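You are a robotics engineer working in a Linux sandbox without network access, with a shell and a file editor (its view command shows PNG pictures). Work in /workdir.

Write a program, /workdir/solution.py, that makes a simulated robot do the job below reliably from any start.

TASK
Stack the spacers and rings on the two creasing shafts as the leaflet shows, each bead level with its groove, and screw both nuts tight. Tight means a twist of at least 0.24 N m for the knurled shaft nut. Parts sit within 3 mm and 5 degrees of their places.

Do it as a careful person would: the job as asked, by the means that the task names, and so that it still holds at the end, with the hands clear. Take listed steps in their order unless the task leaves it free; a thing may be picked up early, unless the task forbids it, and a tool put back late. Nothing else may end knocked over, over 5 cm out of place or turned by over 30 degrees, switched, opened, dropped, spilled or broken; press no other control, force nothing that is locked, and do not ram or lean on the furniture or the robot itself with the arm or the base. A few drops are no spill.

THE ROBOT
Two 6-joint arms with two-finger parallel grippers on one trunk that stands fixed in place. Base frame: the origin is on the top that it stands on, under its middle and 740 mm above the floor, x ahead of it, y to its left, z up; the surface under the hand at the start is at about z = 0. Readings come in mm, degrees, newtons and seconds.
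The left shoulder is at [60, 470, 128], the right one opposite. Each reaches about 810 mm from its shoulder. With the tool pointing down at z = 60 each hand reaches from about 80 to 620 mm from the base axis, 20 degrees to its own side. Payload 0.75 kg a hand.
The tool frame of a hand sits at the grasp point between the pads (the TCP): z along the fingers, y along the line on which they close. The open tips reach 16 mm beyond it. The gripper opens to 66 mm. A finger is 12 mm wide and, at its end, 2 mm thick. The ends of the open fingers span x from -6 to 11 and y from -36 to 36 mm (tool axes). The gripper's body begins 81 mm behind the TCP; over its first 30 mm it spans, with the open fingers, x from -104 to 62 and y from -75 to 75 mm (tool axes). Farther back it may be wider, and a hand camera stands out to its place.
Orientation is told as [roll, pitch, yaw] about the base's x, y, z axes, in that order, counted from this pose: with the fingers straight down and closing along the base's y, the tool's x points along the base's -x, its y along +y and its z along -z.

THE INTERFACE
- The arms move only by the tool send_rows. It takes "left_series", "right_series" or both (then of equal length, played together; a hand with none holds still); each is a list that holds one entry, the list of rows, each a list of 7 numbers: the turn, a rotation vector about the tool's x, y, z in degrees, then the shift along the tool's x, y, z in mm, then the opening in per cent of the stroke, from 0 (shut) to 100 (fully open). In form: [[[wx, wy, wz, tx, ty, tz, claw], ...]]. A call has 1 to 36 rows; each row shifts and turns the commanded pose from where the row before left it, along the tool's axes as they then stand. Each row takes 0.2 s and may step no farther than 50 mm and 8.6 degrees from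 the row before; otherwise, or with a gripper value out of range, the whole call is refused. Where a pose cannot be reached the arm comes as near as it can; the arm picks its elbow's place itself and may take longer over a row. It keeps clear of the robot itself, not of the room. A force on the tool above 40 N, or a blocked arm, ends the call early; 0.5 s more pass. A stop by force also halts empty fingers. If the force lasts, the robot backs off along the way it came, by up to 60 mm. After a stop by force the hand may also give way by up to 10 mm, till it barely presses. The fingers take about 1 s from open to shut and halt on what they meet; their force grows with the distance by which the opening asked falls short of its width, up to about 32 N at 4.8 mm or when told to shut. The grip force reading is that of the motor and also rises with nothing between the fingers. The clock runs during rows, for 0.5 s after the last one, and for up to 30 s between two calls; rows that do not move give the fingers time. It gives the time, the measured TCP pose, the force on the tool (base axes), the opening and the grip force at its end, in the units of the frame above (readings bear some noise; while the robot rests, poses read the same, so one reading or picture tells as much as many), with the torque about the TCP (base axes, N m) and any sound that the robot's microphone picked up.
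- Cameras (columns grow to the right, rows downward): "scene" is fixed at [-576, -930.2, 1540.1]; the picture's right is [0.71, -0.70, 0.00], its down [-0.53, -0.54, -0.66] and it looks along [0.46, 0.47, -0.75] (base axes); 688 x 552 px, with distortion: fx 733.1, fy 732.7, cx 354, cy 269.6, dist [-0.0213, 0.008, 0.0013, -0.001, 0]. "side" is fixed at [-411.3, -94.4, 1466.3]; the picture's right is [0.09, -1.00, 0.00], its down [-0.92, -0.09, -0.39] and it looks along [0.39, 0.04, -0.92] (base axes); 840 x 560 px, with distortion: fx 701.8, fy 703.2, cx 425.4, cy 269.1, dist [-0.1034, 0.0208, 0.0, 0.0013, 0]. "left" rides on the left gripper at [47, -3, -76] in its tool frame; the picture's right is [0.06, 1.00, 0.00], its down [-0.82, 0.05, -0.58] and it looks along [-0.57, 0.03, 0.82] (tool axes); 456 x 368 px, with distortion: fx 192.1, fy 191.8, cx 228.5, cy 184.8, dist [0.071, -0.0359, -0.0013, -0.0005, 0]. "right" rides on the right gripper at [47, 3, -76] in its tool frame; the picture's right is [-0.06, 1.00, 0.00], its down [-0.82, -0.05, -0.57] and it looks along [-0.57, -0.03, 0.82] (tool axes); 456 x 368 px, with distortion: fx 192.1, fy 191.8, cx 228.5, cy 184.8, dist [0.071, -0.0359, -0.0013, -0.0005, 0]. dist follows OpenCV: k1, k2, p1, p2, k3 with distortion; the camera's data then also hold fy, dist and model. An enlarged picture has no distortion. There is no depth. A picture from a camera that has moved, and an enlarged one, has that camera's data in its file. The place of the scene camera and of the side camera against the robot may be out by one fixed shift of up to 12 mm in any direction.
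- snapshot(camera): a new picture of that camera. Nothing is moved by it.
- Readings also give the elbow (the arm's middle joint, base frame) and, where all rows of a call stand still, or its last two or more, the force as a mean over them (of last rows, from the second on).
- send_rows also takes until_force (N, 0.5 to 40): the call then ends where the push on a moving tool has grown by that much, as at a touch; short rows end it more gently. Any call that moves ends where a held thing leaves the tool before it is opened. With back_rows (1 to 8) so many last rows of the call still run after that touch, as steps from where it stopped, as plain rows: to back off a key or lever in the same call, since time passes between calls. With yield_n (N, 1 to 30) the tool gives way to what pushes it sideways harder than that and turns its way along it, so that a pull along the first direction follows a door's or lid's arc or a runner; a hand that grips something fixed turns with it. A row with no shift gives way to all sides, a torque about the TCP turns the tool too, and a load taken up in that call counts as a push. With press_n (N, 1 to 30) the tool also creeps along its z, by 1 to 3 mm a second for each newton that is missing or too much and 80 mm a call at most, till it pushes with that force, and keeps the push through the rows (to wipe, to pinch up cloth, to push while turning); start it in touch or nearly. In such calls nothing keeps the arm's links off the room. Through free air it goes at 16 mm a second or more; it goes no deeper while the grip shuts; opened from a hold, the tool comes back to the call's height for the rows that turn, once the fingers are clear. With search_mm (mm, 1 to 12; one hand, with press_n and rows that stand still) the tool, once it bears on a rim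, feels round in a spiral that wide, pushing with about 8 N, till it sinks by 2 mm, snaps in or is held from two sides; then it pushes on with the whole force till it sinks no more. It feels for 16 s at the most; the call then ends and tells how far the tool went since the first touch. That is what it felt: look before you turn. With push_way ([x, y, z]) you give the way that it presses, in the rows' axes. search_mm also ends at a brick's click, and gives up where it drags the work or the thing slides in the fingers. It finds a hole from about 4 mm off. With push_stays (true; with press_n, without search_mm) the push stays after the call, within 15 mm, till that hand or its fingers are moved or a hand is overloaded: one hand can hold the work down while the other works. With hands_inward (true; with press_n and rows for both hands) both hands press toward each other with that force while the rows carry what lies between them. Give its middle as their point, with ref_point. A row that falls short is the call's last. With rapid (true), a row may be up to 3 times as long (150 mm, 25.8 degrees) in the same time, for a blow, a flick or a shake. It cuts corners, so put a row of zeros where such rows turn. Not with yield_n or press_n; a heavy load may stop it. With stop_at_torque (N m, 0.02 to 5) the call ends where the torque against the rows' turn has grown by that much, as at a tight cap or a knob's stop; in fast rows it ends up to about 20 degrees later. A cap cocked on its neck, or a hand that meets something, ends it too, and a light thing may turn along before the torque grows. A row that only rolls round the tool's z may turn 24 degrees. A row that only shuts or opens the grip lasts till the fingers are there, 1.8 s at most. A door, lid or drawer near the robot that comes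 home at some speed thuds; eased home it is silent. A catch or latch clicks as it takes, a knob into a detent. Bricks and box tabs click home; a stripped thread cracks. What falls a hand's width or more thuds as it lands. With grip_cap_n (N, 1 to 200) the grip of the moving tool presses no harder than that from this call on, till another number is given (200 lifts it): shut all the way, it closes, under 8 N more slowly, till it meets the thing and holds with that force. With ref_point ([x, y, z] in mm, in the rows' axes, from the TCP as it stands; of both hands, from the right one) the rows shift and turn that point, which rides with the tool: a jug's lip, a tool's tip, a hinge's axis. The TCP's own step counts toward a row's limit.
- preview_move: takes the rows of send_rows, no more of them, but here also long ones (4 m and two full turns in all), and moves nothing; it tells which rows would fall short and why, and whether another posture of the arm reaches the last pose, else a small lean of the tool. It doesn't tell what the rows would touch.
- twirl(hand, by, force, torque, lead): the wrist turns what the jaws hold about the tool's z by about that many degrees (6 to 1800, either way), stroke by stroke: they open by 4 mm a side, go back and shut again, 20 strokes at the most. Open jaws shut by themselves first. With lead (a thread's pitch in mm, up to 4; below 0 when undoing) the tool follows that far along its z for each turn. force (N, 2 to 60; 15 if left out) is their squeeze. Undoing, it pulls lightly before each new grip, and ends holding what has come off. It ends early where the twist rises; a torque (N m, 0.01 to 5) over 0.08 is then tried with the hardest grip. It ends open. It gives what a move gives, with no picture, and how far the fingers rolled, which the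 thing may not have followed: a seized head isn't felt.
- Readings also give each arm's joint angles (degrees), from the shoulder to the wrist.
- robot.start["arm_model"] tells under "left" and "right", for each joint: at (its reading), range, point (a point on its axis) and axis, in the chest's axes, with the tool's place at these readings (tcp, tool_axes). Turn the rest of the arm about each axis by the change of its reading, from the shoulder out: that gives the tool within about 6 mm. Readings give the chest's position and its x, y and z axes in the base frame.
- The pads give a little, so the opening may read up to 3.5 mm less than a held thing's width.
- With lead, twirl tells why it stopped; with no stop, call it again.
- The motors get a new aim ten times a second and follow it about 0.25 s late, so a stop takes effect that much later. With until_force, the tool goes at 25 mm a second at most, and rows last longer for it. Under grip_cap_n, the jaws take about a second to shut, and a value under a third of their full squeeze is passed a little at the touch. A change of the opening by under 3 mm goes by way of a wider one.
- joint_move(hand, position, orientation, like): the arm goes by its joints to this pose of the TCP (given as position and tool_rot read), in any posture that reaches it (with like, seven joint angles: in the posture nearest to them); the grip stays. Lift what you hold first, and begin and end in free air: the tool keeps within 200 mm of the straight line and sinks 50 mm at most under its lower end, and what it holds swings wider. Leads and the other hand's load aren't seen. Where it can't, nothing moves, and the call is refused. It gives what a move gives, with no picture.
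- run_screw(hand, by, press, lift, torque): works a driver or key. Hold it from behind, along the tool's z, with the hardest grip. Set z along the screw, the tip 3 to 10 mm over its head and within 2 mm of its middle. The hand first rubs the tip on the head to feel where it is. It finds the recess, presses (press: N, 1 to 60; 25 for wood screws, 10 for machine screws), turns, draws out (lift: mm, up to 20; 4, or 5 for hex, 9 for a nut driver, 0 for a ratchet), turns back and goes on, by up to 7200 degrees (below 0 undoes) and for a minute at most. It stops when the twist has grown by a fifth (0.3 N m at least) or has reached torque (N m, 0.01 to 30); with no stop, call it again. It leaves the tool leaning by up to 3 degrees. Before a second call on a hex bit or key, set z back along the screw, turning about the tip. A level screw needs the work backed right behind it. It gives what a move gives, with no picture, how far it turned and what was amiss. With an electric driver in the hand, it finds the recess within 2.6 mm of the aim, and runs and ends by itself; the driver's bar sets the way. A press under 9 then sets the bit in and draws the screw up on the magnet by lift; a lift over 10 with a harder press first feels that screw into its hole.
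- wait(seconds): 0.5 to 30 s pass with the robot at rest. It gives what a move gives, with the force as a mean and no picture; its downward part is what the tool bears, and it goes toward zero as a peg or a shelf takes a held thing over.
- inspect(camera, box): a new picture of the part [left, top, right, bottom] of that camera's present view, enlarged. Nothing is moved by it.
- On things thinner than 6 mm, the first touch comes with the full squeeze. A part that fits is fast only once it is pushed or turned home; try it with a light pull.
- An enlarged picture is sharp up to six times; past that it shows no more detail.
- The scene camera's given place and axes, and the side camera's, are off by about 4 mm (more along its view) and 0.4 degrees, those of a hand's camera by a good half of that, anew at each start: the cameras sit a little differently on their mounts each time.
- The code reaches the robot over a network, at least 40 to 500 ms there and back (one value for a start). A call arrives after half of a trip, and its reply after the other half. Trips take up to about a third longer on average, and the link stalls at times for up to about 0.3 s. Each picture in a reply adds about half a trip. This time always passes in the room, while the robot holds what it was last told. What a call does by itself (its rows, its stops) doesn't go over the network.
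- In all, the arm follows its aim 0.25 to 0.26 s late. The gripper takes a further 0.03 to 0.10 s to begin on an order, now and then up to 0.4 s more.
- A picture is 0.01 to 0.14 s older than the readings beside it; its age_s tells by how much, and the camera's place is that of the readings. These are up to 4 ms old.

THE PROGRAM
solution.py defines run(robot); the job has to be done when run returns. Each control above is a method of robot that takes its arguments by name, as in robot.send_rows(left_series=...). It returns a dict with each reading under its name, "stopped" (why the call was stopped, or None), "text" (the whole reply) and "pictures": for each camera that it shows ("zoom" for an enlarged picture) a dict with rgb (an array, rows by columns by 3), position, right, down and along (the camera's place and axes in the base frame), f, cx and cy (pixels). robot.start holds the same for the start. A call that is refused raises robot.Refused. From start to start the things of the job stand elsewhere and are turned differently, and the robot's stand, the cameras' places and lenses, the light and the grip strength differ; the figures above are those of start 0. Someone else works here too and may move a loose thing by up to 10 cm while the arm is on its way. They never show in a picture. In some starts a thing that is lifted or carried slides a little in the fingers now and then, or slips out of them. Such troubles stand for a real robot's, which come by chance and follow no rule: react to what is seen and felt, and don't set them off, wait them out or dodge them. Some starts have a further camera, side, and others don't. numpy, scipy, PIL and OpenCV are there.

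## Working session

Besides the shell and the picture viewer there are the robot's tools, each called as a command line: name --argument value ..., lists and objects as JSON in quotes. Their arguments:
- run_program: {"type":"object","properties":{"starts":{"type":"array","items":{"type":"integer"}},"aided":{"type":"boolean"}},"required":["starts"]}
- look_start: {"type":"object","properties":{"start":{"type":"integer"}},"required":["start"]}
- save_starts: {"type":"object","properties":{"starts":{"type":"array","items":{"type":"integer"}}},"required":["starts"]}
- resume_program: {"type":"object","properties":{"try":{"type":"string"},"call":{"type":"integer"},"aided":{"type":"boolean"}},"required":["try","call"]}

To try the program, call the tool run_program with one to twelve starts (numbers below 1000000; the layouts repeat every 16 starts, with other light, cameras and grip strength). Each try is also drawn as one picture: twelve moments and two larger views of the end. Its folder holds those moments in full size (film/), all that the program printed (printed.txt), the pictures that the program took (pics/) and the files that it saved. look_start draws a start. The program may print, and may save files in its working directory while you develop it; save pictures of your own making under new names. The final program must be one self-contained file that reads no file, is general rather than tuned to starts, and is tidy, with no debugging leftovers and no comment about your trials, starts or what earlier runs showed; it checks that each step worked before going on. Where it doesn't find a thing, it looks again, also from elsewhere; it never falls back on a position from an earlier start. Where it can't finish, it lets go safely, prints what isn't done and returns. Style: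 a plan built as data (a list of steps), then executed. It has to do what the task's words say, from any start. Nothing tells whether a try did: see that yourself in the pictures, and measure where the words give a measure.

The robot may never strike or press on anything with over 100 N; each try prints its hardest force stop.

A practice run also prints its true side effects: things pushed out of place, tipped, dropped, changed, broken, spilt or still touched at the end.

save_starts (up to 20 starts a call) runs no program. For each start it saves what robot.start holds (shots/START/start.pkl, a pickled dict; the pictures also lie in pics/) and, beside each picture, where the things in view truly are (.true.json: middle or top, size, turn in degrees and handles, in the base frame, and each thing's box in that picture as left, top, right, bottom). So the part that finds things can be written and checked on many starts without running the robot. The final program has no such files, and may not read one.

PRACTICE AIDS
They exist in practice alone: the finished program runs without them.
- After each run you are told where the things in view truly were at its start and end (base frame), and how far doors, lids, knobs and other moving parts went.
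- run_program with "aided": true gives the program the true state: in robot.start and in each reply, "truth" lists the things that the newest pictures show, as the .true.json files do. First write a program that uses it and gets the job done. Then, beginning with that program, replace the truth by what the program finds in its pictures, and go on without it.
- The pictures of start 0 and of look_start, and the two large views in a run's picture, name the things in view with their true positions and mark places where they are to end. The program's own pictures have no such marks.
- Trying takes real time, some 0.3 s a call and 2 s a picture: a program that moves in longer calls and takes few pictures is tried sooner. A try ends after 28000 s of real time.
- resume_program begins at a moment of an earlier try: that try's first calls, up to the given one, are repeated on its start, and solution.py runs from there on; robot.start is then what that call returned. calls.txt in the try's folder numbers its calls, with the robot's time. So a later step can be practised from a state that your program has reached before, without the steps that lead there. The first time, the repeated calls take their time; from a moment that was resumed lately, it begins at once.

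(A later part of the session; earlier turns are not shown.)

run_program --starts '[25,26,27,28,29,30,32,33]'

```text
start 25: the program ran to its end; ended at 1086 s after 735 calls; force stops 0; side effects: none; picture: runs/029_start25/film.png
truly, at the start (base frame, mm): blue spacer middle [115.0, -132.0, 7.0], turned 167.0 degrees; brass bead ring middle [249.0, -11.0, 7.0], turned 51.0 degrees; silver spacer middle [63.0, 287.0, 21.0], turned 74.0 degrees; brass bead ring middle [59.0, 152.0, 7.0], turned 70.0 degrees; orange spacer middle [271.0, 333.0, 12.0], turned -6.0 degrees; red spacer middle [-8.0, 296.0, 5.0], turned 36.0 degrees; black groove ring middle [371.0, -201.0, 11.0], turned -49.0 degrees; purple spacer middle [197.0, -143.0, 17.0], turned 170.0 degrees; black groove ring middle [232.0, -278.0, 11.0], turned 103.0 degrees; green spacer middle [90.0, 2.0, 10.0], turned -177.0 degrees; knurled shaft nut middle [155.0, 187.0, 8.0], turned -37.0 degrees; knurled shaft nut middle [126.0, -204.0, 8.0], turned 136.0 degrees; rubber feed roller middle [252.0, -635.0, 24.0], turned 180.0 degrees; roller rest middle [215.0, -635.0, 14.0], turned -90.0 degrees; brass glue roller middle [180.0, -641.0, 25.0], turned 180.0 degrees; glue trough middle [70.0, -645.0, 14.0], turned -90.0 degrees
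truly, at the end (base frame, mm): blue spacer middle [180.0, 70.0, 47.0], turned 159.0 degrees; brass bead ring middle [180.0, 70.0, 117.0], turned -51.0 degrees; silver spacer middle [180.0, 70.0, 89.0], turned 85.0 degrees; brass bead ring middle [180.0, 70.0, 61.0], turned 84.0 degrees; orange spacer middle [180.0, 70.0, 136.0], turned -45.0 degrees; red spacer middle [180.0, -40.0, 45.0], turned -52.0 degrees; black groove ring middle [180.0, -40.0, 117.0], turned 9.0 degrees; purple spacer middle [180.0, -40.0, 89.0], turned 172.0 degrees; black groove ring middle [180.0, -40.0, 61.0], turned 125.0 degrees; green spacer middle [180.0, -40.0, 138.0], turned 103.0 degrees; knurled shaft nut middle [180.0, 70.0, 155.0], turned -103.0 degrees; knurled shaft nut middle [180.0, -40.0, 155.0], turned 117.0 degrees; rubber feed roller middle [252.0, -635.0, 24.0], turned 180.0 degrees; roller rest middle [215.0, -635.0, 14.0], turned -90.0 degrees; brass glue roller middle [180.0, -641.0, 25.0], turned 180.0 degrees
Both shafts are stacked and both nuts are tight.

start 26: the program ran to its end; ended at 969 s after 669 calls; force stops 0; side effects: none; picture: runs/029_start26/film.png
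truly, at the start (base frame, mm): blue spacer middle [202.0, -302.0, 7.0], turned -2.0 degrees; brass bead ring middle [257.0, 26.0, 7.0], turned 11.0 degrees; silver spacer middle [-9.0, 304.0, 21.0], turned 59.0 degrees; brass bead ring middle [316.0, 374.0, 7.0], turned -137.0 degrees; orange spacer middle [191.0, 228.0, 12.0], turned 75.0 degrees; red spacer middle [72.0, 69.0, 5.0], turned 40.0 degrees; black groove ring middle [268.0, -120.0, 11.0], turned 10.0 degrees; purple spacer middle [322.0, -315.0, 17.0], turned -59.0 degrees; black groove ring middle [30.0, -94.0, 11.0], turned 142.0 degrees; green spacer middle [115.0, -257.0, 10.0], turned 65.0 degrees; knurled shaft nut middle [60.0, 280.0, 8.0], turned 110.0 degrees; knurled shaft nut middle [93.0, -322.0, 8.0], turned -149.0 degrees; rubber feed roller middle [252.0, -635.0, 24.0], turned 180.0 degrees; roller rest middle [215.0, -635.0, 14.0], turned -90.0 degrees; brass glue roller middle [180.0, -641.0, 25.0], turned 180.0 degrees; glue trough middle [70.0, -645.0, 14.0], turned -90.0 degrees
truly, at the end (base frame, mm): blue spacer middle [180.0, 70.0, 47.0], turned -27.0 degrees; brass bead ring middle [180.0, 70.0, 117.0], turned 105.0 degrees; silver spacer middle [180.0, 70.0, 89.0], turned 100.0 degrees; brass bead ring middle [180.0, 70.0, 61.0], turned 167.0 degrees; orange spacer middle [180.0, 70.0, 136.0], turned 59.0 degrees; red spacer middle [180.0, -40.0, 45.0], turned 66.0 degrees; black groove ring middle [180.0, -40.0, 61.0], turned 37.0 degrees; purple spacer middle [180.0, -40.0, 89.0], turned 7.0 degrees; black groove ring middle [180.0, -40.0, 117.0], turned 134.0 degrees; green spacer middle [180.0, -40.0, 138.0], turned -82.0 degrees; knurled shaft nut middle [180.0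, 70.0, 155.0], turned 133.0 degrees; knurled shaft nut middle [180.0, -40.0, 155.0], turned 107.0 degrees; rubber feed roller middle [252.0, -635.0, 24.0], turned 180.0 degrees; roller rest middle [215.0, -635.0, 14.0], turned -90.0 degrees; brass glue roller middle [180.0, -641.0, 25.0], turned 180.0 degrees
Both shafts are stacked and both nuts are tight.

start 27: the program ran to its end; ended at 422 s after 230 calls; force stops 0; side effects: none; picture: runs/029_start27/film.png
truly, at the start (base frame, mm): blue spacer middle [222.0, -257.0, 7.0], turned 20.0 degrees; brass bead ring middle [119.0, 260.0, 7.0], turned -113.0 degrees; silver spacer middle [286.0, 288.0, 21.0], turned 48.0 degrees; brass bead ring middle [70.0, 165.0, 7.0], turned 81.0 degrees; orange spacer middle [290.0, 85.0, 12.0], turned -78.0 degrees; red spacer middle [269.0, 361.0, 5.0], turned -41.0 degrees; black groove ring middle [102.0, -121.0, 11.0], turned 62.0 degrees; purple spacer middle [199.0, -182.0, 17.0], turned 67.0 degrees; black groove ring middle [143.0, -348.0, 11.0], turned 27.0 degrees; green spacer middle [259.0, -102.0, 10.0], turned -115.0 degrees; knurled shaft nut middle [257.0, 214.0, 8.0], turned -145.0 degrees; knurled shaft nut middle [-3.0, -159.0, 8.0], turned -142.0 degrees; rubber feed roller middle [252.0, -635.0, 24.0], turned 180.0 degrees; roller rest middle [215.0, -635.0, 14.0], turned -90.0 degrees; brass glue roller middle [180.0, -641.0, 25.0], turned 180.0 degrees; glue trough middle [70.0, -645.0, 14.0], turned -90.0 degrees
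truly, at the end (base frame, mm): blue spacer middle [180.0, 70.0, 47.0], turned 63.0 degrees; brass bead ring middle [119.0, 260.0, 7.0], turned -113.0 degrees; silver spacer middle [286.0, 288.0, 21.0], turned 48.0 degrees; brass bead ring middle [70.0, 165.0, 7.0], turned 81.0 degrees; orange spacer middle [290.0, 85.0, 12.0], turned -78.0 degrees; red spacer middle [61.0, 68.0, 5.0], turned -74.0 degrees; black groove ring middle [102.0, -121.0, 11.0], turned 62.0 degrees; purple spacer middle [199.0, -182.0, 17.0], turned 67.0 degrees; black groove ring middle [143.0, -348.0, 11.0], turned 27.0 degrees; green spacer middle [259.0, -102.0, 10.0], turned -115.0 degrees; knurled shaft nut middle [257.0, 214.0, 8.0], turned -145.0 degrees; knurled shaft nut middle [-3.0, -159.0, 8.0], turned -142.0 degrees; rubber feed roller middle [252.0, -635.0, 24.0], turned 180.0 degrees; roller rest middle [215.0, -635.0, 14.0], turned -90.0 degrees; brass glue roller middle [180.0, -641.0, 25.0], turned 180.0 degrees
Setback in 'put the red spacer on the groove shaft': the red spacer does not go onto the shaft
Setback in 'put the red spacer on the groove shaft': the red spacer is not where it was
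Setback in 'put the red spacer on the groove shaft': the red spacer is not where it was
Setback in 'put the red spacer on the groove shaft': the red spacer is not where it was
Setback in 'put the red spacer on the groove shaft': the red spacer is not where it was
Setback in 'put the red spacer on the groove shaft': the red spacer is not where it was
Setback in 'put the red spacer on the groove shaft': the red spacer is not where it was
Setback in 'put the red spacer on the groove shaft': the red spacer is not where it was
Not done: put the red spacer on the groove shaft
Not done: put the brass bead ring on the bead shaft
Not done: put the black groove ring on the groove shaft
Not done: put the silver spacer on the bead shaft
Not done: put the purple spacer on the groove shaft
Not done: put the brass bead ring on the bead shaft
Not done: put the black groove ring on the groove shaft
Not done: put the orange spacer on the bead shaft
Not done: put the green spacer on the groove shaft
Not done: put the nut on the bead shaft
Not done: screw the nut on the bead shaft tight
Not done: put the nut on the groove shaft
Not done: screw the nut on the groove shaft tight

start 28: the program ran to its end; ended at 1089 s after 695 calls; force stops 0; side effects: none; picture: runs/029_start28/film.png
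truly, at the start (base frame, mm): blue spacer middle [249.0, -138.0, 7.0], turned -129.0 degrees; brass bead ring middle [319.0, 277.0, 7.0], turned 15.0 degrees; silver spacer middle [251.0, 15.0, 21.0], turned -135.0 degrees; brass bead ring middle [194.0, 273.0, 7.0], turned -74.0 degrees; orange spacer middle [24.0, 150.0, 12.0], turned -61.0 degrees; red spacer middle [106.0, -52.0, 5.0], turned -68.0 degrees; black groove ring middle [233.0, -242.0, 11.0], turned 121.0 degrees; purple spacer middle [371.0, -257.0, 17.0], turned 103.0 degrees; black groove ring middle [91.0, -324.0, 11.0], turned 38.0 degrees; green spacer middle [173.0, -151.0, 10.0], turned 123.0 degrees; knurled shaft nut middle [306.0, 181.0, 8.0], turned -78.0 degrees; knurled shaft nut middle [13.0, -96.0, 8.0], turned 72.0 degrees; leaflet middle [455.0, 12.0, 133.0], turned -94.0 degrees; rubber feed roller middle [252.0, -635.0, 24.0], turned 180.0 degrees; roller rest middle [215.0, -635.0, 14.0], turned -90.0 degrees; brass glue roller middle [180.0, -641.0, 25.0], turned 180.0 degrees
truly, at the end (base frame, mm): blue spacer middle [180.0, 70.0, 47.0], turned -145.0 degrees; brass bead ring middle [180.0, 70.0, 117.0], turned -30.0 degrees; silver spacer middle [180.0, 70.0, 89.0], turned -146.0 degrees; brass bead ring middle [180.0, 70.0, 61.0], turned -93.0 degrees; orange spacer middle [180.0, 70.0, 136.0], turned -75.0 degrees; red spacer middle [180.0, -40.0, 45.0], turned -56.0 degrees; black groove ring middle [180.0, -40.0, 61.0], turned 143.0 degrees; purple spacer middle [180.0, -40.0, 89.0], turned 65.0 degrees; black groove ring middle [180.0, -40.0, 117.0], turned -27.0 degrees; green spacer middle [180.0, -40.0, 138.0], turned 152.0 degrees; knurled shaft nut middle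 [180.0, 70.0, 155.0], turned 171.0 degrees; knurled shaft nut middle [180.0, -40.0, 155.0], turned 127.0 degrees; rubber feed roller middle [252.0, -635.0, 24.0], turned 180.0 degrees; roller rest middle [215.0, -635.0, 14.0], turned -90.0 degrees; brass glue roller middle [180.0, -641.0, 25.0], turned 180.0 degrees
Setback in 'put the brass bead ring on the bead shaft': the brass bead ring is not where it was
Both shafts are stacked and both nuts are tight.

start 29: the program ran to its end; ended at 1012 s after 563 calls; force stops 0; side effects: none; picture: runs/029_start29/film.png
truly, at the start (base frame, mm): blue spacer middle [6.0, -336.0, 7.0], turned -138.0 degrees; brass bead ring middle [13.0, 207.0, 7.0], turned -39.0 degrees; silver spacer middle [138.0, 178.0, 21.0], turned 150.0 degrees; brass bead ring middle [75.0, 330.0, 7.0], turned -137.0 degrees; orange spacer middle [216.0, 286.0, 12.0], turned 19.0 degrees; red spacer middle [213.0, 106.0, 5.0], turned -149.0 degrees; black groove ring middle [233.0, -89.0, 11.0], turned 40.0 degrees; purple spacer middle [205.0, -233.0, 17.0], turned 28.0 degrees; black groove ring middle [122.0, -254.0, 11.0], turned 33.0 degrees; green spacer middle [207.0, -348.0, 10.0], turned 28.0 degrees; knurled shaft nut middle [11.0, 102.0, 8.0], turned 56.0 degrees; knurled shaft nut middle [-45.0, -227.0, 8.0], turned 111.0 degrees; leaflet middle [403.0, -50.0, 133.0], turned -90.0 degrees
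truly, at the end (base frame, mm): blue spacer middle [130.0, 20.0, 47.0], turned 98.0 degrees; brass bead ring middle [130.0, 20.0, 61.0], turned -21.0 degrees; silver spacer middle [130.0, 20.0, 89.0], turned 144.0 degrees; brass bead ring middle [72.0, 398.0, 7.0], turned -130.0 degrees; orange spacer middle [216.0, 286.0, 12.0], turned 19.0 degrees; red spacer middle [130.0, -90.0, 45.0], turned -162.0 degrees; black groove ring middle [233.0, -89.0, 11.0], turned 40.0 degrees; purple spacer middle [130.0, -90.0, 89.0], turned 49.0 degrees; black groove ring middle [130.0, -90.0, 61.0], turned 35.0 degrees; green spacer middle [207.0, -348.0, 10.0], turned 28.0 degrees; knurled shaft nut middle [11.0, 102.0, 8.0], turned 56.0 degrees; knurled shaft nut middle [-45.0, -227.0, 8.0], turned 111.0 degrees; rubber feed roller middle [202.0, -685.0, 24.0], turned -180.0 degrees; roller rest middle [165.0, -685.0, 14.0], turned -90.0 degrees; brass glue roller middle [130.0, -690.0, 25.0], turned -180.0 degrees
Setback in 'put the blue spacer on the bead shaft': stopped in row 6 (right hand): the held thing left the tool; the commanded pose is now the measured one
Setback in 'put the brass bead ring on the bead shaft': the brass bead ring is not where it was
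Setback in 'put the brass bead ring on the bead shaft': no brass bead ring is in sight
Setback in 'put the brass bead ring on the bead shaft': no brass bead ring is in sight
Setback in 'put the brass bead ring on the bead shaft': no brass bead ring is in sight
Setback in 'put the brass bead ring on the bead shaft': no brass bead ring is in sight
Setback in 'put the brass bead ring on the bead shaft': no brass bead ring is in sight
Setback in 'put the brass bead ring on the bead shaft': no brass bead ring is in sight
Setback in 'put the brass bead ring on the bead shaft': no brass bead ring is in sight
Setback in 'put the brass bead ring on the bead shaft': no brass bead ring is in sight
Not done: put the brass bead ring on the bead shaft
Not done: put the black groove ring on the groove shaft
Not done: put the orange spacer on the bead shaft
Not done: put the green spacer on the groove shaft
Not done: put the nut on the bead shaft
Not done: screw the nut on the bead shaft tight
Not done: put the nut on the groove shaft
Not done: screw the nut on the groove shaft tight

start 30: the program ran to its end; ended at 1279 s after 743 calls; force stops 0; side effects: none; picture: runs/029_start30/film.png
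truly, at the start (base frame, mm): blue spacer middle [215.0, -17.0, 7.0], turned 16.0 degrees; brass bead ring middle [13.0, 127.0, 7.0], turned 168.0 degrees; silver spacer middle [219.0, 73.0, 21.0], turned -175.0 degrees; brass bead ring middle [126.0, 175.0, 7.0], turned 115.0 degrees; orange spacer middle [163.0, 298.0, 12.0], turned 82.0 degrees; red spacer middle [-38.0, 271.0, 5.0], turned 90.0 degrees; black groove ring middle [236.0, -327.0, 11.0], turned 45.0 degrees; purple spacer middle [55.0, -256.0, 17.0], turned 0.0 degrees; black groove ring middle [15.0, -333.0, 11.0], turned 159.0 degrees; green spacer middle [236.0, -151.0, 10.0], turned 169.0 degrees; knurled shaft nut middle [77.0, 318.0, 8.0], turned -61.0 degrees; knurled shaft nut middle [-5.0, -168.0, 8.0], turned -77.0 degrees; leaflet middle [414.0, 55.0, 133.0], turned -103.0 degrees
truly, at the end (base frame, mm): blue spacer middle [130.0, 20.0, 47.0], turned -39.0 degrees; brass bead ring middle [130.0, 20.0, 61.0], turned -131.0 degrees; silver spacer middle [130.0, 20.0, 89.0], turned -164.0 degrees; brass bead ring middle [130.0, 20.0, 117.0], turned 88.0 degrees; orange spacer middle [130.0, 20.0, 136.0], turned 48.0 degrees; red spacer middle [130.0, -90.0, 45.0], turned -159.0 degrees; black groove ring middle [130.0, -90.0, 61.0], turned 83.0 degrees; purple spacer middle [130.0, -90.0, 89.0], turned -15.0 degrees; black groove ring middle [130.0, -90.0, 117.0], turned 105.0 degrees; green spacer middle [130.0, -90.0, 138.0], turned -179.0 degrees; knurled shaft nut middle [130.0, -90.0, 155.0], turned -15.0 degrees; knurled shaft nut middle [130.0, 20.0, 155.0], turned -174.0 degrees; rubber feed roller middle [202.0, -685.0, 24.0], turned 180.0 degrees; roller rest middle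 [165.0, -685.0, 14.0], turned -90.0 degrees; brass glue roller middle [130.0, -691.0, 25.0], turned 180.0 degrees
Setback in 'put the blue spacer on the bead shaft': the blue spacer is not where it was
Both shafts are stacked and both nuts are tight.

start 32: the program ran to its end; ended at 1093 s after 745 calls; force stops 0; side effects: none; picture: runs/029_start32/film.png
truly, at the start (base frame, mm): blue spacer middle [239.0, -414.0, 7.0], turned -42.0 degrees; brass bead ring middle [114.0, 226.0, 7.0], turned -54.0 degrees; silver spacer middle [322.0, 197.0, 21.0], turned 168.0 degrees; brass bead ring middle [240.0, 21.0, 7.0], turned -63.0 degrees; orange spacer middle [29.0, 199.0, 12.0], turned -139.0 degrees; red spacer middle [220.0, -53.0, 5.0], turned -33.0 degrees; black groove ring middle [42.0, -174.0, 11.0], turned -138.0 degrees; purple spacer middle [142.0, -342.0, 17.0], turned 64.0 degrees; black groove ring middle [16.0, -295.0, 11.0], turned -41.0 degrees; green spacer middle [105.0, -263.0, 10.0], turned -148.0 degrees; knurled shaft nut middle [175.0, 335.0, 8.0], turned 127.0 degrees; knurled shaft nut middle [-59.0, -239.0, 8.0], turned -94.0 degrees; rubber feed roller middle [202.0, -685.0, 24.0], turned 180.0 degrees; roller rest middle [165.0, -685.0, 14.0], turned -90.0 degrees; brass glue roller middle [130.0, -691.0, 25.0], turned 180.0 degrees; leaflet middle [424.0, -83.0, 133.0], turned -91.0 degrees
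truly, at the end (base frame, mm): blue spacer middle [130.0, 20.0, 47.0], turned -100.0 degrees; brass bead ring middle [130.0, 20.0, 61.0], turned -60.0 degrees; silver spacer middle [130.0, 20.0, 89.0], turned 174.0 degrees; brass bead ring middle [130.0, 20.0, 117.0], turned -35.0 degrees; orange spacer middle [130.0, 20.0, 136.0], turned -129.0 degrees; red spacer middle [130.0, -90.0, 45.0], turned 6.0 degrees; black groove ring middle [130.0, -90.0, 61.0], turned -139.0 degrees; purple spacer middle [130.0, -90.0, 89.0], turned 83.0 degrees; black groove ring middle [130.0, -90.0, 117.0], turned -68.0 degrees; green spacer middle [130.0, -90.0, 138.0], turned -152.0 degrees; knurled shaft nut middle [130.0, -90.0, 155.0], turned 133.0 degrees; knurled shaft nut middle [130.0, 20.0, 155.0], turned 163.0 degrees; rubber feed roller middle [202.0, -685.0, 24.0], turned 180.0 degrees; roller rest middle [165.0, -685.0, 14.0], turned -90.0 degrees; brass glue roller middle [130.0, -691.0, 25.0], turned 180.0 degrees
Setback in 'put the purple spacer on the groove shaft': the hand cannot hold the purple spacer over the shaft this way
Both shafts are stacked and both nuts are tight.

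start 33: the program ran to its end; ended at 1160 s after 690 calls; force stops 0; side effects: none; picture: runs/029_start33/film.png
truly, at the start (base frame, mm): blue spacer middle [296.0, 156.0, 7.0], turned -95.0 degrees; brass bead ring middle [237.0, 429.0, 7.0], turned 74.0 degrees; silver spacer middle [15.0, 86.0, 21.0], turned -3.0 degrees; brass bead ring middle [40.0, 297.0, 7.0], turned -178.0 degrees; orange spacer middle [104.0, 162.0, 12.0], turned 121.0 degrees; red spacer middle [280.0, -4.0, 5.0], turned -151.0 degrees; black groove ring middle [132.0, -228.0, 11.0], turned -17.0 degrees; purple spacer middle [259.0, -130.0, 17.0], turned -40.0 degrees; black groove ring middle [243.0, -228.0, 11.0], turned -172.0 degrees; green spacer middle [100.0, -92.0, 10.0], turned -108.0 degrees; knurled shaft nut middle [304.0, 235.0, 8.0], turned 53.0 degrees; knurled shaft nut middle [-24.0, -261.0, 8.0], turned 85.0 degrees; leaflet middle [467.0, 73.0, 133.0], turned -91.0 degrees; rubber feed roller middle [252.0, -635.0, 24.0], turned 180.0 degrees; roller rest middle [215.0, -635.0, 14.0], turned -90.0 degrees; brass glue roller middle [180.0, -641.0, 25.0], turned 180.0 degrees
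truly, at the end (base frame, mm): blue spacer middle [180.0, 70.0, 47.0], turned -114.0 degrees; brass bead ring middle [180.0, 70.0, 61.0], turned 41.0 degrees; silver spacer middle [180.0, 70.0, 89.0], turned -2.0 degrees; brass bead ring middle [180.0, 70.0, 117.0], turned 177.0 degrees; orange spacer middle [180.0, 70.0, 136.0], turned 88.0 degrees; red spacer middle [180.0, -40.0, 45.0], turned -146.0 degrees; black groove ring middle [180.0, -40.0, 61.0], turned -21.0 degrees; purple spacer middle [180.0, -40.0, 89.0], turned -31.0 degrees; black groove ring middle [180.0, -40.0, 117.0], turned -158.0 degrees; green spacer middle [180.0, -40.0, 138.0], turned 140.0 degrees; knurled shaft nut middle [180.0, 70.0, 155.0], turned 23.0 degrees; knurled shaft nut middle [180.0, -40.0, 155.0], turned 33.0 degrees; rubber feed roller middle [252.0, -635.0, 24.0], turned 180.0 degrees; roller rest middle [215.0, -635.0, 14.0], turned -90.0 degrees; brass glue roller middle [180.0, -641.0, 25.0], turned 180.0 degrees; glue trough middle [70.0, -645.0, 14.0], turned -90.0 degrees
Both shafts are stacked and both nuts are tight.
```

```bash
cd /workdir; python3 dev/stat.py 29 | cut -c1-260 | grep -v "no brass\|not where"; cat dev/show.py
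```

```text
029_start25 sight 0.56#152-,0.59/0.72 | exami 0.62#146knu,0.65/0.78 z-2..2 | check 0.55#147knu,0.57/0.74 | level 0.71#167knu,0.72/0.82 z-0..2 | grip_ 0.5#161knu,0.55/0.59 | twist ['0.31', '0.56'] Fz 6.1 feel 0 relay 0
029_start26 sight 0.62#61-,0.62/0.74 | exami 0.65#45bra,0.67/0.8 z-3..2 | check 0.58#126knu,0.61/0.77 | level 0.72#166knu,0.73/0.83 z-0..2 | grip_ 0.54#157knu,0.56/0.63 | twist ['0.64', '0.6'] Fz 12.8 feel 1 relay 0
      574     TEXT 828.4 the right tool went since the first touch: [1.3, 0.2, -11.3] | stopped in row 3 (right hand): it sank and bears again, or is held from two sides; the 
from common import *
def load(run):
    r,_,s=str(run).partition("_");return pickle.load(open(glob.glob(f"/workdir/runs/{int(r):03d}_start{s or chr(42)}")[0]+"/log.pkl","rb"))
def view_of(e):
    rgb=cv2.imdecode(e['jpg'],1);v=View(dict(rgb=rgb,f=e['f'],cx=e['centre'][0],cy=e['centre'][1]),e['pose'].copy())
    v.hidden=np.unpackbits(e['hidden'])[:rgb.shape[0]*rgb.shape[1]].reshape(rgb.shape[:2]).copy();return v
def kshape(n): return KINDS[n[:-1]].lying.shape if n[-1]=='/' else KINDS[n].shape
def shape_of(e): return kshape(e['name']) if isinstance(e['name'],str) else fixture_shape(e['name'])
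def render(e,i,plain=False):
    v=view_of(e);k=456/v.size[0] if v.size[0]>460 else 1
    k*=1.3
    im=cv2.resize(v.rgb[:,:,::-1],None,fx=k,fy=k,interpolation=cv2.INTER_CUBIC)
    if not plain:
        cs,_=cv2.findContours(cv2.resize(v.hidden,im.shape[1::-1]),cv2.RETR_LIST,cv2.CHAIN_APPROX_SIMPLE);cv2.drawContours(im,cs,-1,(0,0,255),1)
        if e['who']=='parts':
            for n,P,s in e['found']:
                draw(v,kshape(n),P,im,k=k);cv2.putText(im,f'{n[:3]}{s%1:.2f}',tuple((v.project(P[:3,3])*k).astype(int)),0,.45,(255,255,0))
        else: draw(v,shape_of(e),e['fit'],im,k=k)
    cv2.putText(im,f"{i} {e['who']} {e.get('score',0):.2f}",(5,18),0,.6,(0,255,255),2);return im
if __name__=='__main__':
    L=load(sys.argv[1]);ids=[int(x) for x in sys.argv[2].split(',')]
    sheet([render(L[i],i,len(sys.argv)>3) for i in ids],3)Traceback (most recent call last):
  File "/workdir/dev/stat.py", line 12, in <module>
    out.append(f"{k[:5]} {v[0][0]}#{v[0][1]}{v[0][2]},{v[1][0]}/{v[len(v)//2][0]}"+(f" z{min(z):.0f}..{max(z):.0f}" if k in('examine','level_of') else ''))
                                                       ~^^^
IndexError: list index out of range
```

```bash
cd /workdir && cut -c1-190 runs/029_start27/trace.txt | sed -n 1,135p
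```

```text
   4   #0 find_standing_things - 0.9 334 [-0.1  0.1 -0.  -0.2 -0.6  0.4] z -3.1
   4 calibrate left
   8   #1 sight_fixture - 0.41 348 [  2.7   1.9  -0.2 -12.   21.1  -6.3] z -6.3
  10   #2 sight_fixture - 0.44 336 [  2.1   1.2   0.6 -10.8  19.7  -9.1] z -9.1
  12   #3 sight_fixture - 0.6 275 [-1.  -0.  -0.5  0.2 -4.   2.7] z 2.7
  14   #4 sight_fixture - 0.45 364 [-0.4  0.3 -0.6 -0.2 -0.9  3.2] z 3.2
  16   #5 sight_fixture - 0.62 292 [-0.2  1.  -0.4 -1.6 -2.3 -0.1] z -0.1
  18   #6 sight_fixture - 0.82 315 [-0.1  2.4  0.1 -2.8  0.1 -1.1] z -1.1
  20   #7 sight_fixture - 0.19 281 [ 0.9 -0.6 -0.1  4.2  3.8 -0.9] z -0.9
  22   #8 sight_fixture - 0.77 319 [-0.5  2.4  0.  -6.1 -1.4  2.8] z 2.8
  22 [(array([-4.6, -0.8,  0.9, -1.6, -1.8, -4.8]), array([-34.9, -20.1,   1.3]), array([0.1, 0. , 0.2, 0.2, 0.3, 1.7]))]
  22 calibrate right
  27   #9 sight_fixture - 0.75 350 [-0.8 -4.5 -2.3 33.4  1.5 -1.3] z -1.3
  29   #10 sight_fixture - 0.73 364 [-0.  -0.2 -0.1  0.6  0.7  0.5] z 0.5
  31   #11 sight_fixture - 0.86 280 [-0.3 -0.3 -0.1  0.9  0.9  1.1] z 1.1
  33   #12 sight_fixture - 0.78 341 [-0.4  0.2 -0.  -1.1 -2.2 -1.8] z -1.8
  35   #13 sight_fixture - 0.82 268 [-0.2  0.3  0.1 -1.5 -0.8 -0.3] z -0.3
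  37   #14 sight_fixture - 0.76 314 [-0.2  0.2 -0.1  0.4 -0.6 -0.5] z -0.5
  39   #15 sight_fixture - 0.75 284 [-0.2 -0.  -0.2  0.  -0.6  0.5] z 0.5
  41   #16 sight_fixture - 0.8 339 [-0.2  0.  -0.   0.  -0.  -0.1] z -0.1
  41 [(array([-1.6, -0.2,  0. ,  4.8,  0.2, -3.4]), array([-5.8, -8.2,  0.9]), array([-0.2,  0.1, -0. ,  2.9, -0.9, -4.6]))]
  41 survey
  43   #17 parts [('blu', 0.98, 216, -261), ('pur', 0.97, 194, -185), ('knu', 0.95, -8, -162), ('bla', 0.92, 138, -352)]
  44   #18 parts [('gre', 0.98, 254, -106), ('pur', 0.97, 194, -186), ('ora', 0.97, 286, 81), ('knu', 0.96, -8, -162), ('bla', 0.94, 97, -124), ('sil', 0.57, 235, 188), ('bra', 0.41, 66, 161
  45   #19 parts [('knu', 0.95, 252, 210), ('red', 0.95, 264, 357), ('bra', 0.94, 115, 256), ('sil', 0.93, 282, 284), ('bra', 0.42, 66, 161)]
  45 stack blue spacer bead
  45 look_over right [ 216.5 -260.9    0. ]
  47   #20 parts [('gre', 0.95, 254, -106), ('pur', 0.94, 193, -187), ('blu', 0.92, 216, -262), ('bla', 0.67, 137, -354)]
  47 pick blue spacer ('right', 24, 38, 78)
  50     slide pick z 80.3 err [0.4 2.8 4.3] [ 2.4  8.9 -1. ] F [2.8 3.8 2.6] w 50.2
  51   #21 examine blu 0.89 107 [ 0.  -0.1  0.  -0.9 -0.2  0.8] z 1.6
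  52     slide pick z 38.0 err [0.2 0.6 0.6] [ 0.2 -0.  -0.1] F [-0.4  0.8  5.3] w 50.2
  53   #22 examine blu 0.81 108 [ 0.1 -0.1  0.  -0.1 -0.6 -0.4] z 1.2
  54     slide settle z 35.7 err [0.7 0.7 0.3] [-0.1 -0.3 -0. ] F [-1.4  2.1  4. ] w 50.2
  55     slide pick z 24.7 err [-0.5  0.8  1. ] [-0.4  0.  -0.2] F [-0.8  0.6  5.4] w 50.2
  56     slide settle z 21.7 err [ 0.8 -0.3 -1.5] [-0.  -0.1  0.4] F [0.  0.2 4.1] w 50.2
  57     slide settle z 21.7 err [-1.  -1.2 -0.8] [0.2 0.3 0.2] F [ 2.3  0.7 -6.8] w 50.2
  58     slide settle z 21.7 err [-0.2 -0.2  0.6] [-0.1  0.  -0.5] F [-1.4 -1.8 -3.3] w 50.2
  60     slide pick z 72.8 err [-1.2 -0.6  0.8] [ 1.9  7.9 -0.6] F [-0.8  0.1 -6. ] w 32.2
  61   #23 check_load blu 0.75 90 [-0.1 -0.9 -0.   0.9 -0.5 -0.6] z 51.9
  61 bring_over right bead 77.8406409591578
  62     slide rise z 217.4 err [ 1.  -1.2  1.3] [ 3.9 15.4 -1.6] F [-2.4 -5.4 -5.5] w 32.2
  64   #24 check_load blu 0.75 88 [-0.2 -0.1 -0.   0.4 -0.4  0.2] z 189.0
  65   #25 sight_fixture - 0.82 123 [-0.1 -0.1  0.   0.4 -0.6  0.3] z 0.3
  66     slide bring_over z 210.2 err [-0.3  2.8 -0.8] [-0.1  0.4 -0. ] F [ 1.9 18.9  3.8] w 32.2
  67   #26 check_load blu 0.76 90 [-0.  -0.1 -0.  -0.2  0.7 -0.6] z 187.2
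  68     slide lower z 202.8 err [-0.7  0.7  0.5] [ 0.1 -0.1 -0. ] F [ 3.6 18.   4. ] w 32.2
  69     slide lower z 195.8 err [ 2.3  0.1 -0.4] [ 0.2 -0.1  0.2] F [ 2.5 17.2  3. ] w 32.2
  70     slide lower z 202.8 err [ 0.9 -2.  -1.7] [ 0.2  0.2 -0.1] F [ 0.2  1.7 -6.6] w 32.2
  71     slide lower z 195.8 err [-0.8  0.8  2.9] [-0.  -0.6  0.2] F [2.  9.6 4.2] w 32.2
  72     slide lower z 195.8 err [-1.2 -0.7  3.8] [-0.4  0.1 -0.2] F [-0.2 -5.9 -0.6] w 32.2
  73     slide lower z 195.8 err [ 2.9 -0.2  0.2] [ 0.5 -0.4  0. ] F [1.4 5.9 4. ] w 32.2
  74     slide lower z 202.8 err [ 0.2 -0.5 -0.1] [-0.2 -0.  -0. ] F [ -2.5 -13.8  -5.7] w 32.2
  75     slide lower z 195.8 err [0.4 0.8 3.2] [-0.1 -0.2  0.1] F [-0.1 -0.4  4.4] w 32.2
  76     slide lower z 195.8 err [ 0.8 -0.1 -0.5] [0.2 0.  0.1] F [1.5 4.2 4.1] w 32.2
  77     slide lower z 184.8 err [-4.1  0.6 -1.5] [-0.3 -0.  -0.2] F [0.4 6.3 3. ] w 32.2
  78     slide lower z 178.1 err [ 2.5 -0.1  2.2] [ 0.3 -0.   0. ] F [0.2 0.8 3.3] w 32.2
  79     slide lower z 171.1 err [-0.2 -0.9 -0.4] [-0.4  0.1  0. ] F [1.1 2.4 4.4] w 32.2
  80     slide lower z 160.1 err [0.  0.9 2.5] [ 0.1 -0.   0.1] F [1.2 1.  5.1] w 32.2
  81   #27 check_load blu 0.66 90 [-0.1  0.4 -0.  -0.4 -0.6  0.2] z 140.7
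  82     slide lower z 144.6 err [-0.5 -0.5 -2. ] [ 0.1 -0.1 -0.1] F [-0.2  0.2  5.3] w 32.2
  83     slide lower z 124.6 err [ 0.  -0.2  1. ] [-0.   0.1  0.1] F [ 0.6 -0.8  4.9] w 32.2
  84     slide lower z 104.6 err [-0.1  0.1 -0.4] [ 0.1 -0.  -0. ] F [-0.1 -2.4  5.4] w 32.2
  85     slide lower z 80.6 err [ 0.2 -0.3  0.3] [ 0.1 -0.2  0.1] F [0.2 0.6 4.7] w 31.8
  85 release right
  87     slide rise z 211.2 err [ 0.2  0.4 -6.5] [ 0.1  0.6 -0.2] F [-0.6 -3.3 -6.5] w 50.0
  89   #28 sight_fixture - 0.76 347 [-0.1  0.  -0.   0.  -0.4 -1. ] z -1.0
  90   #29 level_of blu 0.89 87 [ 0.  -0.  -0.  -0.7 -0.3  0.4] z 40.1
  90 stack red spacer groove
  90 look_over left [264.3 356.7  -0.1]
  93   #30 parts [('red', 0.72, 232, 352), ('sil', 0.71, 252, 278)]
  93 pick red spacer ('left', 24, -49, -77)
  96     slide pick z 79.8 err [ 0.2 -0.7  2.9] [ 4.7 19.6 -2.4] F [ 3.4 -2.2  2.6] w 50.2
  97   #31 examine red 0.83 104 [-0.2  0.  -0.  10.5  7.3  1.4] z 1.8
  98     slide pick z 34.2 err [ 1.1 -0.8  0.3] [ 1.3  4.3 -0.2] F [ 4.7 -1.3  2.6] w 50.2
  99   #32 examine red 0.81 106 [-0.1 -0.6  0.   1.9  5.5  1. ] z 2.8
 100     slide settle z 33.2 err [-0.9  1.3  0.1] [-0.3 -0.3 -0.2] F [ 8.  -1.6 -1.5] w 50.2
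 101     slide settle z 33.2 err [-2.   0.7 -0.7] [ 0.1  0.1 -0.1] F [-6.5  2.  -1.3] w 50.2
 102     slide settle z 33.2 err [ 0.4 -0.5 -0.3] [ 0.1  0.1 -0. ] F [-6.3  2.1 -1.3] w 50.2
 103     slide pick z 26.3 err [ 1.6 -0.2  1.4] [-0.  -0.3  0. ] F [ 0.7 -0.2  5. ] w 50.2
 104     slide settle z 23.3 err [ 0.6 -0.2  0.8] [ 0.1 -0.2  0. ] F [0.5 1.4 5. ] w 50.2
 105     slide settle z 23.3 err [ 0.6 -0.1 -0.6] [-0.2  0.   0.1] F [2.  2.  5.6] w 50.2
 107     slide pick z 72.3 err [-1.9  0.4 -1.6] [ 4.9 15.1 -2.1] F [-1.  -0.3 -6.3] w 32.5
 108   #33 check_load red 0.69 87 [ 0.9 -2.1  0.   0.2  0.  -0.5] z 50.7
 108 bring_over left groove -77.35890226521174
 109     slide rise z 215.6 err [-0.1 -0.1 -0. ] [ 4.8 14.4 -1.9] F [-5.8  2.1 -4.5] w 32.5
 111   #34 check_load red 0.74 87 [0.4 0.4 0.  0.5 0.1 0.2] z 190.9
 112   #35 sight_fixture - 0.24 124 [ 0.  -0.5  0.2  1.6  1.3  1.3] z 1.3
 113     slide bring_over z 208.9 err [-0.1 -2.6 -1.5] [0.2 0.2 0.2] F [  4.4 -16.9   3.4] w 32.4
 114   #36 check_load red 0.71 87 [ 0.  -0.2  0.  -0.  -0.  -0.2] z 186.9
 115     slide lower z 201.1 err [-0.3 -0.3 -0.5] [-0.  -0.1  0.1] F [  3.2 -16.3   2.7] w 32.4
 116     slide lower z 194.1 err [0.4 0.5 0.9] [-0.3 -0.3 -0.3] F [  3.  -12.6   4.2] w 32.4
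 117     slide lower z 183.1 err [ 0.1 -0.9  8.5] [-0.1 -1.   0.6] F [ 1.5 -4.4 10.2] w 32.4
 118     slide lower z 183.1 err [ 0.3 -1.1  8.2] [-0.1 -1.4  0.3] F [-2.   2.3  9.3] w 32.5
 119     slide lower z 183.1 err [ 0.1 -0.9  7.8] [-0.1 -1.1  0.5] F [ 0.5  0.2 14.5] w 32.5
 119 feel_for_hole [-0. -0. -1.]
 120     TEXT 211.8 the left tool went since the first touch: [2.3, -0.5, -0.7]
 120 bring_over left groove -77.35890226521174
 121     slide rise z 216.2 err [  8.2   7.5 -12. ] [-0.6  1.9 -1. ] F [-2.9 11.6 -4.7] w 32.5
 123   #37 check_load red 0.72 86 [ 1.5 -6.8 -0.   0.3  0.   1.5] z 185.4
 124   #38 sight_fixture - 0.23 125 [ 0.2 -0.2 -0.3  1.4  1.1  1.9] z 1.9
 125     slide bring_over z 207.6 err [ 1.8 -0.7  0. ] [-0.2 -0.1  0. ] F [-3.5 14.7 -6.1] w 32.5
 126   #39 check_load red 0.78 86 [ 1.  -0.1  0.  -0.6  0.6 -0.1] z 188.7
 127     slide lower z 199.7 err [-0.4 -1.2  2.2] [-0.1 -0.2  0.2] F [-0.1 -2.8  5.9] w 32.5
 128     slide lower z 192.7 err [-0.9 -1.  -1.8] [ 0.1 -0.3 -0.1] F [  2.5 -12.6   9.3] w 32.5
 129     slide lower z 199.7 err [ 0.2  2.2 -1.8] [ 0.2  0.5 -0.1] F [-3.6 12.  -6.1] w 32.5
 130     slide lower z 192.7 err [ 1.5 -0.5  3.3] [-0.1 -0.3 -0. ] F [ 1.4 -2.2  4.1] w 32.5
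 131     slide lower z 192.7 err [-1.4 -0.8 -1.7] [-0.1 -0.1  0.1] F [ 0.9 -1.6  2.4] w 32.5
 132     slide lower z 199.7 err [-0.4  1.5 -3.8] [ 0.1  0.4 -0. ] F [-3.2 10.3 -5.9] w 32.5
 133     slide lower z 192.7 err [-0.   0.8  2.9] [0.1 0.4 0.1] F [-2.8 11.3 -2. ] w 32.5
 134     slide lower z 192.7 err [ 1.2 -2.1 -0.3] [ 0.  -0.5 -0.2] F [  2.8 -10.5   4. ] w 32.5
 135     slide lower z 181.7 err [ 1.1 -1.8  9.8] [-0.1 -1.6  0.1] F [  4.4 -14.5   9. ] w 32.5
 136     slide lower z 181.7 err [0.3 1.1 9. ] [-0.2 -1.1  0.4] F [ 1.5 -3.9 13.4] w 32.5
 136 feel_for_hole [-0. -0. -1.]
 137     TEXT 246.6 the left tool went since the first touch: [9.9, -3.8, 0.1]
 137 bring_over left groove -77.35890226521174
 138     slide rise z 214.7 err [  3.5   0.1 -20.1] [-0.3  2.3 -0.6] F [-5.1 13.7 -6.5] w 32.5
 140   #40 check_load red 0.78 86 [ 0.1 -0.4 -0.   0.  -0.3  0.3] z 192.9
 141   #41 sight_fixture - 0.22 151 [-0.6  0.   0.2 -0.2 -2.  -1.5] z -1.5
 142     slide bring_over z 207.4 err [ 1.3 -2.5 -1.8] [ 0.1 -0.1  0. ] F [  4.4 -19.    3.8] w 32.5
 143   #42 check_load red 0.79 86 [ 0.   0.   0.  -0.   0.1 -0.3] z 186.6
 144     slide lower z 199.7 err [ 0.3  1.2 -0.1] [ 0.  -0.1 -0.1] F [  5.2 -18.3   3.7] w 32.5
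 145     slide lower z 192.7 err [-0.8  1.9  0.5] [-0.1  0.1  0.1] F [-3.8 11.4 -4.8] w 32.5
 146     slide lower z 199.7 err [-0.1 -1.   4. ] [-0.1 -0.3 -0.1] F [-4.1 13.6 -6.1] w 32.5
 147     slide lower z 199.7 err [ 0.5 -0.4  0.4] [ 0.2 -0.2 -0.1] F [0.2 1.2 1.3] w 32.5
 148     slide lower z 192.7 err [-0.2  0.2 -1.4] [-0.3  0.1  0.3] F [ 2.2 -4.7  3.2] w 32.4
 149     slide lower z 181.7 err [-0.7 -1.5  9.2] [ 0.  -0.6 -0.3] F [ 2.1 -4.7 14.2] w 32.4
 149 feel_for_hole [-0. -0. -1.]
 150     TEXT 268.2 the left tool went since the first touch: [-7.9, 0.9, -12.7] | stopped in row 3 (left hand): it sank and bears again, or is held from two sides; the commanded pose is now
 151     slide lower z 175.0 err [-8.4 -1.5  3.1] [ 0.6 -0.2  0.5] F [-5.5 11.8  1.5] w 32.4
 152     slide lower z 175.0 err [-8.6 -2.8  2.4] [ 0.4 -0.   0.5] F [-9.3 18.   3.7] w 32.4
 153     slide lower z 168.0 err [-8.5 -3.1  8.8] [ 0.3 -0.9  1.1] F [-6.9  0.  18.3] w 32.4
 154     slide lower z 175.0 err [-8.6 -3.1  1.8] [ 0.4 -0.8  1.2] F [-9.5 12.   6.3] w 32.4
 155     slide lower z 168.0 err [-8.4 -3.4  8.8] [ 0.4 -0.8  0.8] F [-8.5 -2.1 21.3] w 32.0
 156     slide lower z 175.0 err [-8.5 -3.3  1.9] [ 0.4 -0.   1.1] F [-11.1   9.    4.8] w 32.1
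```

```bash
cd /workdir/dev && sed -i 's/,{v\[1\]\[0\]}/,{v[min(1,len(v)-1)][0]}/' stat.py && python3 show.py 29_27 1,2,3,4,6,7 && cd .. && python3 dev/stat.py 29 | cut -c1-260 | grep -v "no brass\|not where"; cat dev/common.py
```

```text
029_start25 sight 0.56#152-,0.59/0.72 | exami 0.62#146knu,0.65/0.78 z-2..2 | check 0.55#147knu,0.57/0.74 | level 0.71#167knu,0.72/0.82 z-0..2 | grip_ 0.5#161knu,0.55/0.59 | twist ['0.31', '0.56'] Fz 6.1 feel 0 relay 0
029_start26 sight 0.62#61-,0.62/0.74 | exami 0.65#45bra,0.67/0.8 z-3..2 | check 0.58#126knu,0.61/0.77 | level 0.72#166knu,0.73/0.83 z-0..2 | grip_ 0.54#157knu,0.56/0.63 | twist ['0.64', '0.6'] Fz 12.8 feel 1 relay 0
      574     TEXT 828.4 the right tool went since the first touch: [1.3, 0.2, -11.3] | stopped in row 3 (right hand): it sank and bears again, or is held from two sides; the 
029_start27 sight 0.19#7-,0.22/0.75 | exami 0.09#45red,0.1/0.2 z-1..4 | check 0.66#27blu,0.69/0.75 | level 0.89#29blu,0.89/0.89 z0..0 | twist [] Fz 31.5 feel 4 relay 0
      120     TEXT 211.8 the left tool went since the first touch: [2.3, -0.5, -0.7]
      137     TEXT 246.6 the left tool went since the first touch: [9.9, -3.8, 0.1]
      150     TEXT 268.2 the left tool went since the first touch: [-7.9, 0.9, -12.7] | stopped in row 3 (left hand): it sank and bears again, or is held from two sides; the c
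      159     TEXT 295.2 the left tool went since the first touch: [-2.5, 5.4, -2.3] | stopped in row 3 (left hand): it sank and bears again, or is held from two sides; the co
      159 TROUBLE the red spacer does not go onto the shaft
029_start28 sight 0.62#152-,0.63/0.75 | exami 0.05#81bra,0.61/0.82 z-2..3 | check 0.61#125knu,0.61/0.79 | level 0.7#111ora,0.72/0.84 z-0..1 | grip_ 0.53#163knu,0.53/0.62 | twist ['0.53', '0.63'] Fz 6.2 feel 0 relay 0
029_start29 sight 0.65#68-,0.67/0.77 | exami 0.06#44bra,0.73/0.83 z-1..1 | check 0.64#40red,0.68/0.82 | level 0.78#59bra,0.83/0.86 z0..1 | twist [] Fz 5.9 feel 0 relay 0
       62     TEXT 93.4 stopped in row 6 (right hand): the held thing left the tool; the commanded pose is now the measured one
       62 TROUBLE stopped in row 6 (right hand): the held thing left the tool; the commanded pose is now the measured one
029_start30 sight 0.61#159-,0.62/0.76 | exami 0.05#22blu,0.59/0.8 z-1..2 | check 0.58#131knu,0.59/0.76 | level 0.69#173knu,0.71/0.82 z-0..1 | grip_ 0.51#169knu,0.54/0.6 | twist ['0.55', '0.57'] Fz 10.0 feel 0 relay 0
029_start32 sight 0.56#112-,0.57/0.72 | exami 0.65#158knu,0.68/0.76 z-2..2 | check 0.55#159knu,0.61/0.79 | level 0.66#177knu,0.71/0.82 z-1..1 | grip_ 0.52#174knu,0.53/0.62 | twist ['0.56', '0.61'] Fz 9.9 feel 0 relay 0
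      293 TROUBLE the hand cannot hold the purple spacer over the shaft this way
029_start33 sight 0.62#154-,0.64/0.75 | exami 0.65#148knu,0.66/0.81 z-2..2 | check 0.57#127knu,0.6/0.83 | level 0.72#169knu,0.73/0.84 z-1..1 | grip_ 0.58#136knu,0.59/0.65 | twist ['0.69', '0.63'] Fz 8.7 feel 1 relay 0
      564     TEXT 965.6 the right tool went since the first touch: [-0.3, -0.9, -2.5]
import time,sys,pickle,json,glob,os
for f in sorted(glob.glob('/workdir/src/[a-y]_*.py')): exec(compile(open(f).read(),f,'exec'))
np.set_printoptions(precision=2,suppress=True,linewidth=200)
STARTS=list(range(32))+[1003,2004,3005,4007]
def start(s): return pickle.load(open(f'/workdir/shots/{s}/start.pkl','rb'))
def truth(s):
    T={}
    for f in glob.glob(f'/workdir/shots/{s}/pics/*.true.json'):
        for t in json.load(open(f))['things']: T[(t['name'],tuple(t['centre']))]=t
    return list(T.values())
def undist(p,k=1.5):
    K=np.array([[p['f'],0,p['cx']],[0,p['fy'],p['cy']],[0,0,1]]);h,w=p['rgb'].shape[:2]
    N=np.array([[p['f']*k,0,p['cx']*k],[0,p['f']*k,p['cy']*k],[0,0,1]])
    m=cv2.initUndistortRectifyMap(K,p['dist'],None,N,(int(w*k),int(h*k)),cv2.CV_32FC1)
    return dict(p,rgb=cv2.remap(p['rgb'],*m,cv2.INTER_CUBIC),f=p['f']*k,cx=p['cx']*k,cy=p['cy']*k)
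def draw(view,shape,pose,im=None,col=(0,255,0),k=1):
    if im is None: im=cv2.resize(view.rgb[:,:,::-1],None,fx=k,fy=k,interpolation=cv2.INTER_CUBIC)
    _,px,n,w=edges_in(view,shape,pose)
    for p in px: cv2.circle(im,tuple(((p+.5)*k*8-4).round().astype(int)),8,col,-1,shift=3)
    return im
def sheet(ims,cols,path='/workdir/dev/a.png'):
    h=max(i.shape[0] for i in ims);w=max(i.shape[1] for i in ims);rows=-(-len(ims)//cols)
    o=np.zeros((rows*h,cols*w,3),np.uint8)
    for k,i in enumerate(ims): o[k//cols*h:k//cols*h+i.shape[0],k%cols*w:k%cols*w+i.shape[1]]=i
    cv2.imwrite(path,o)
```

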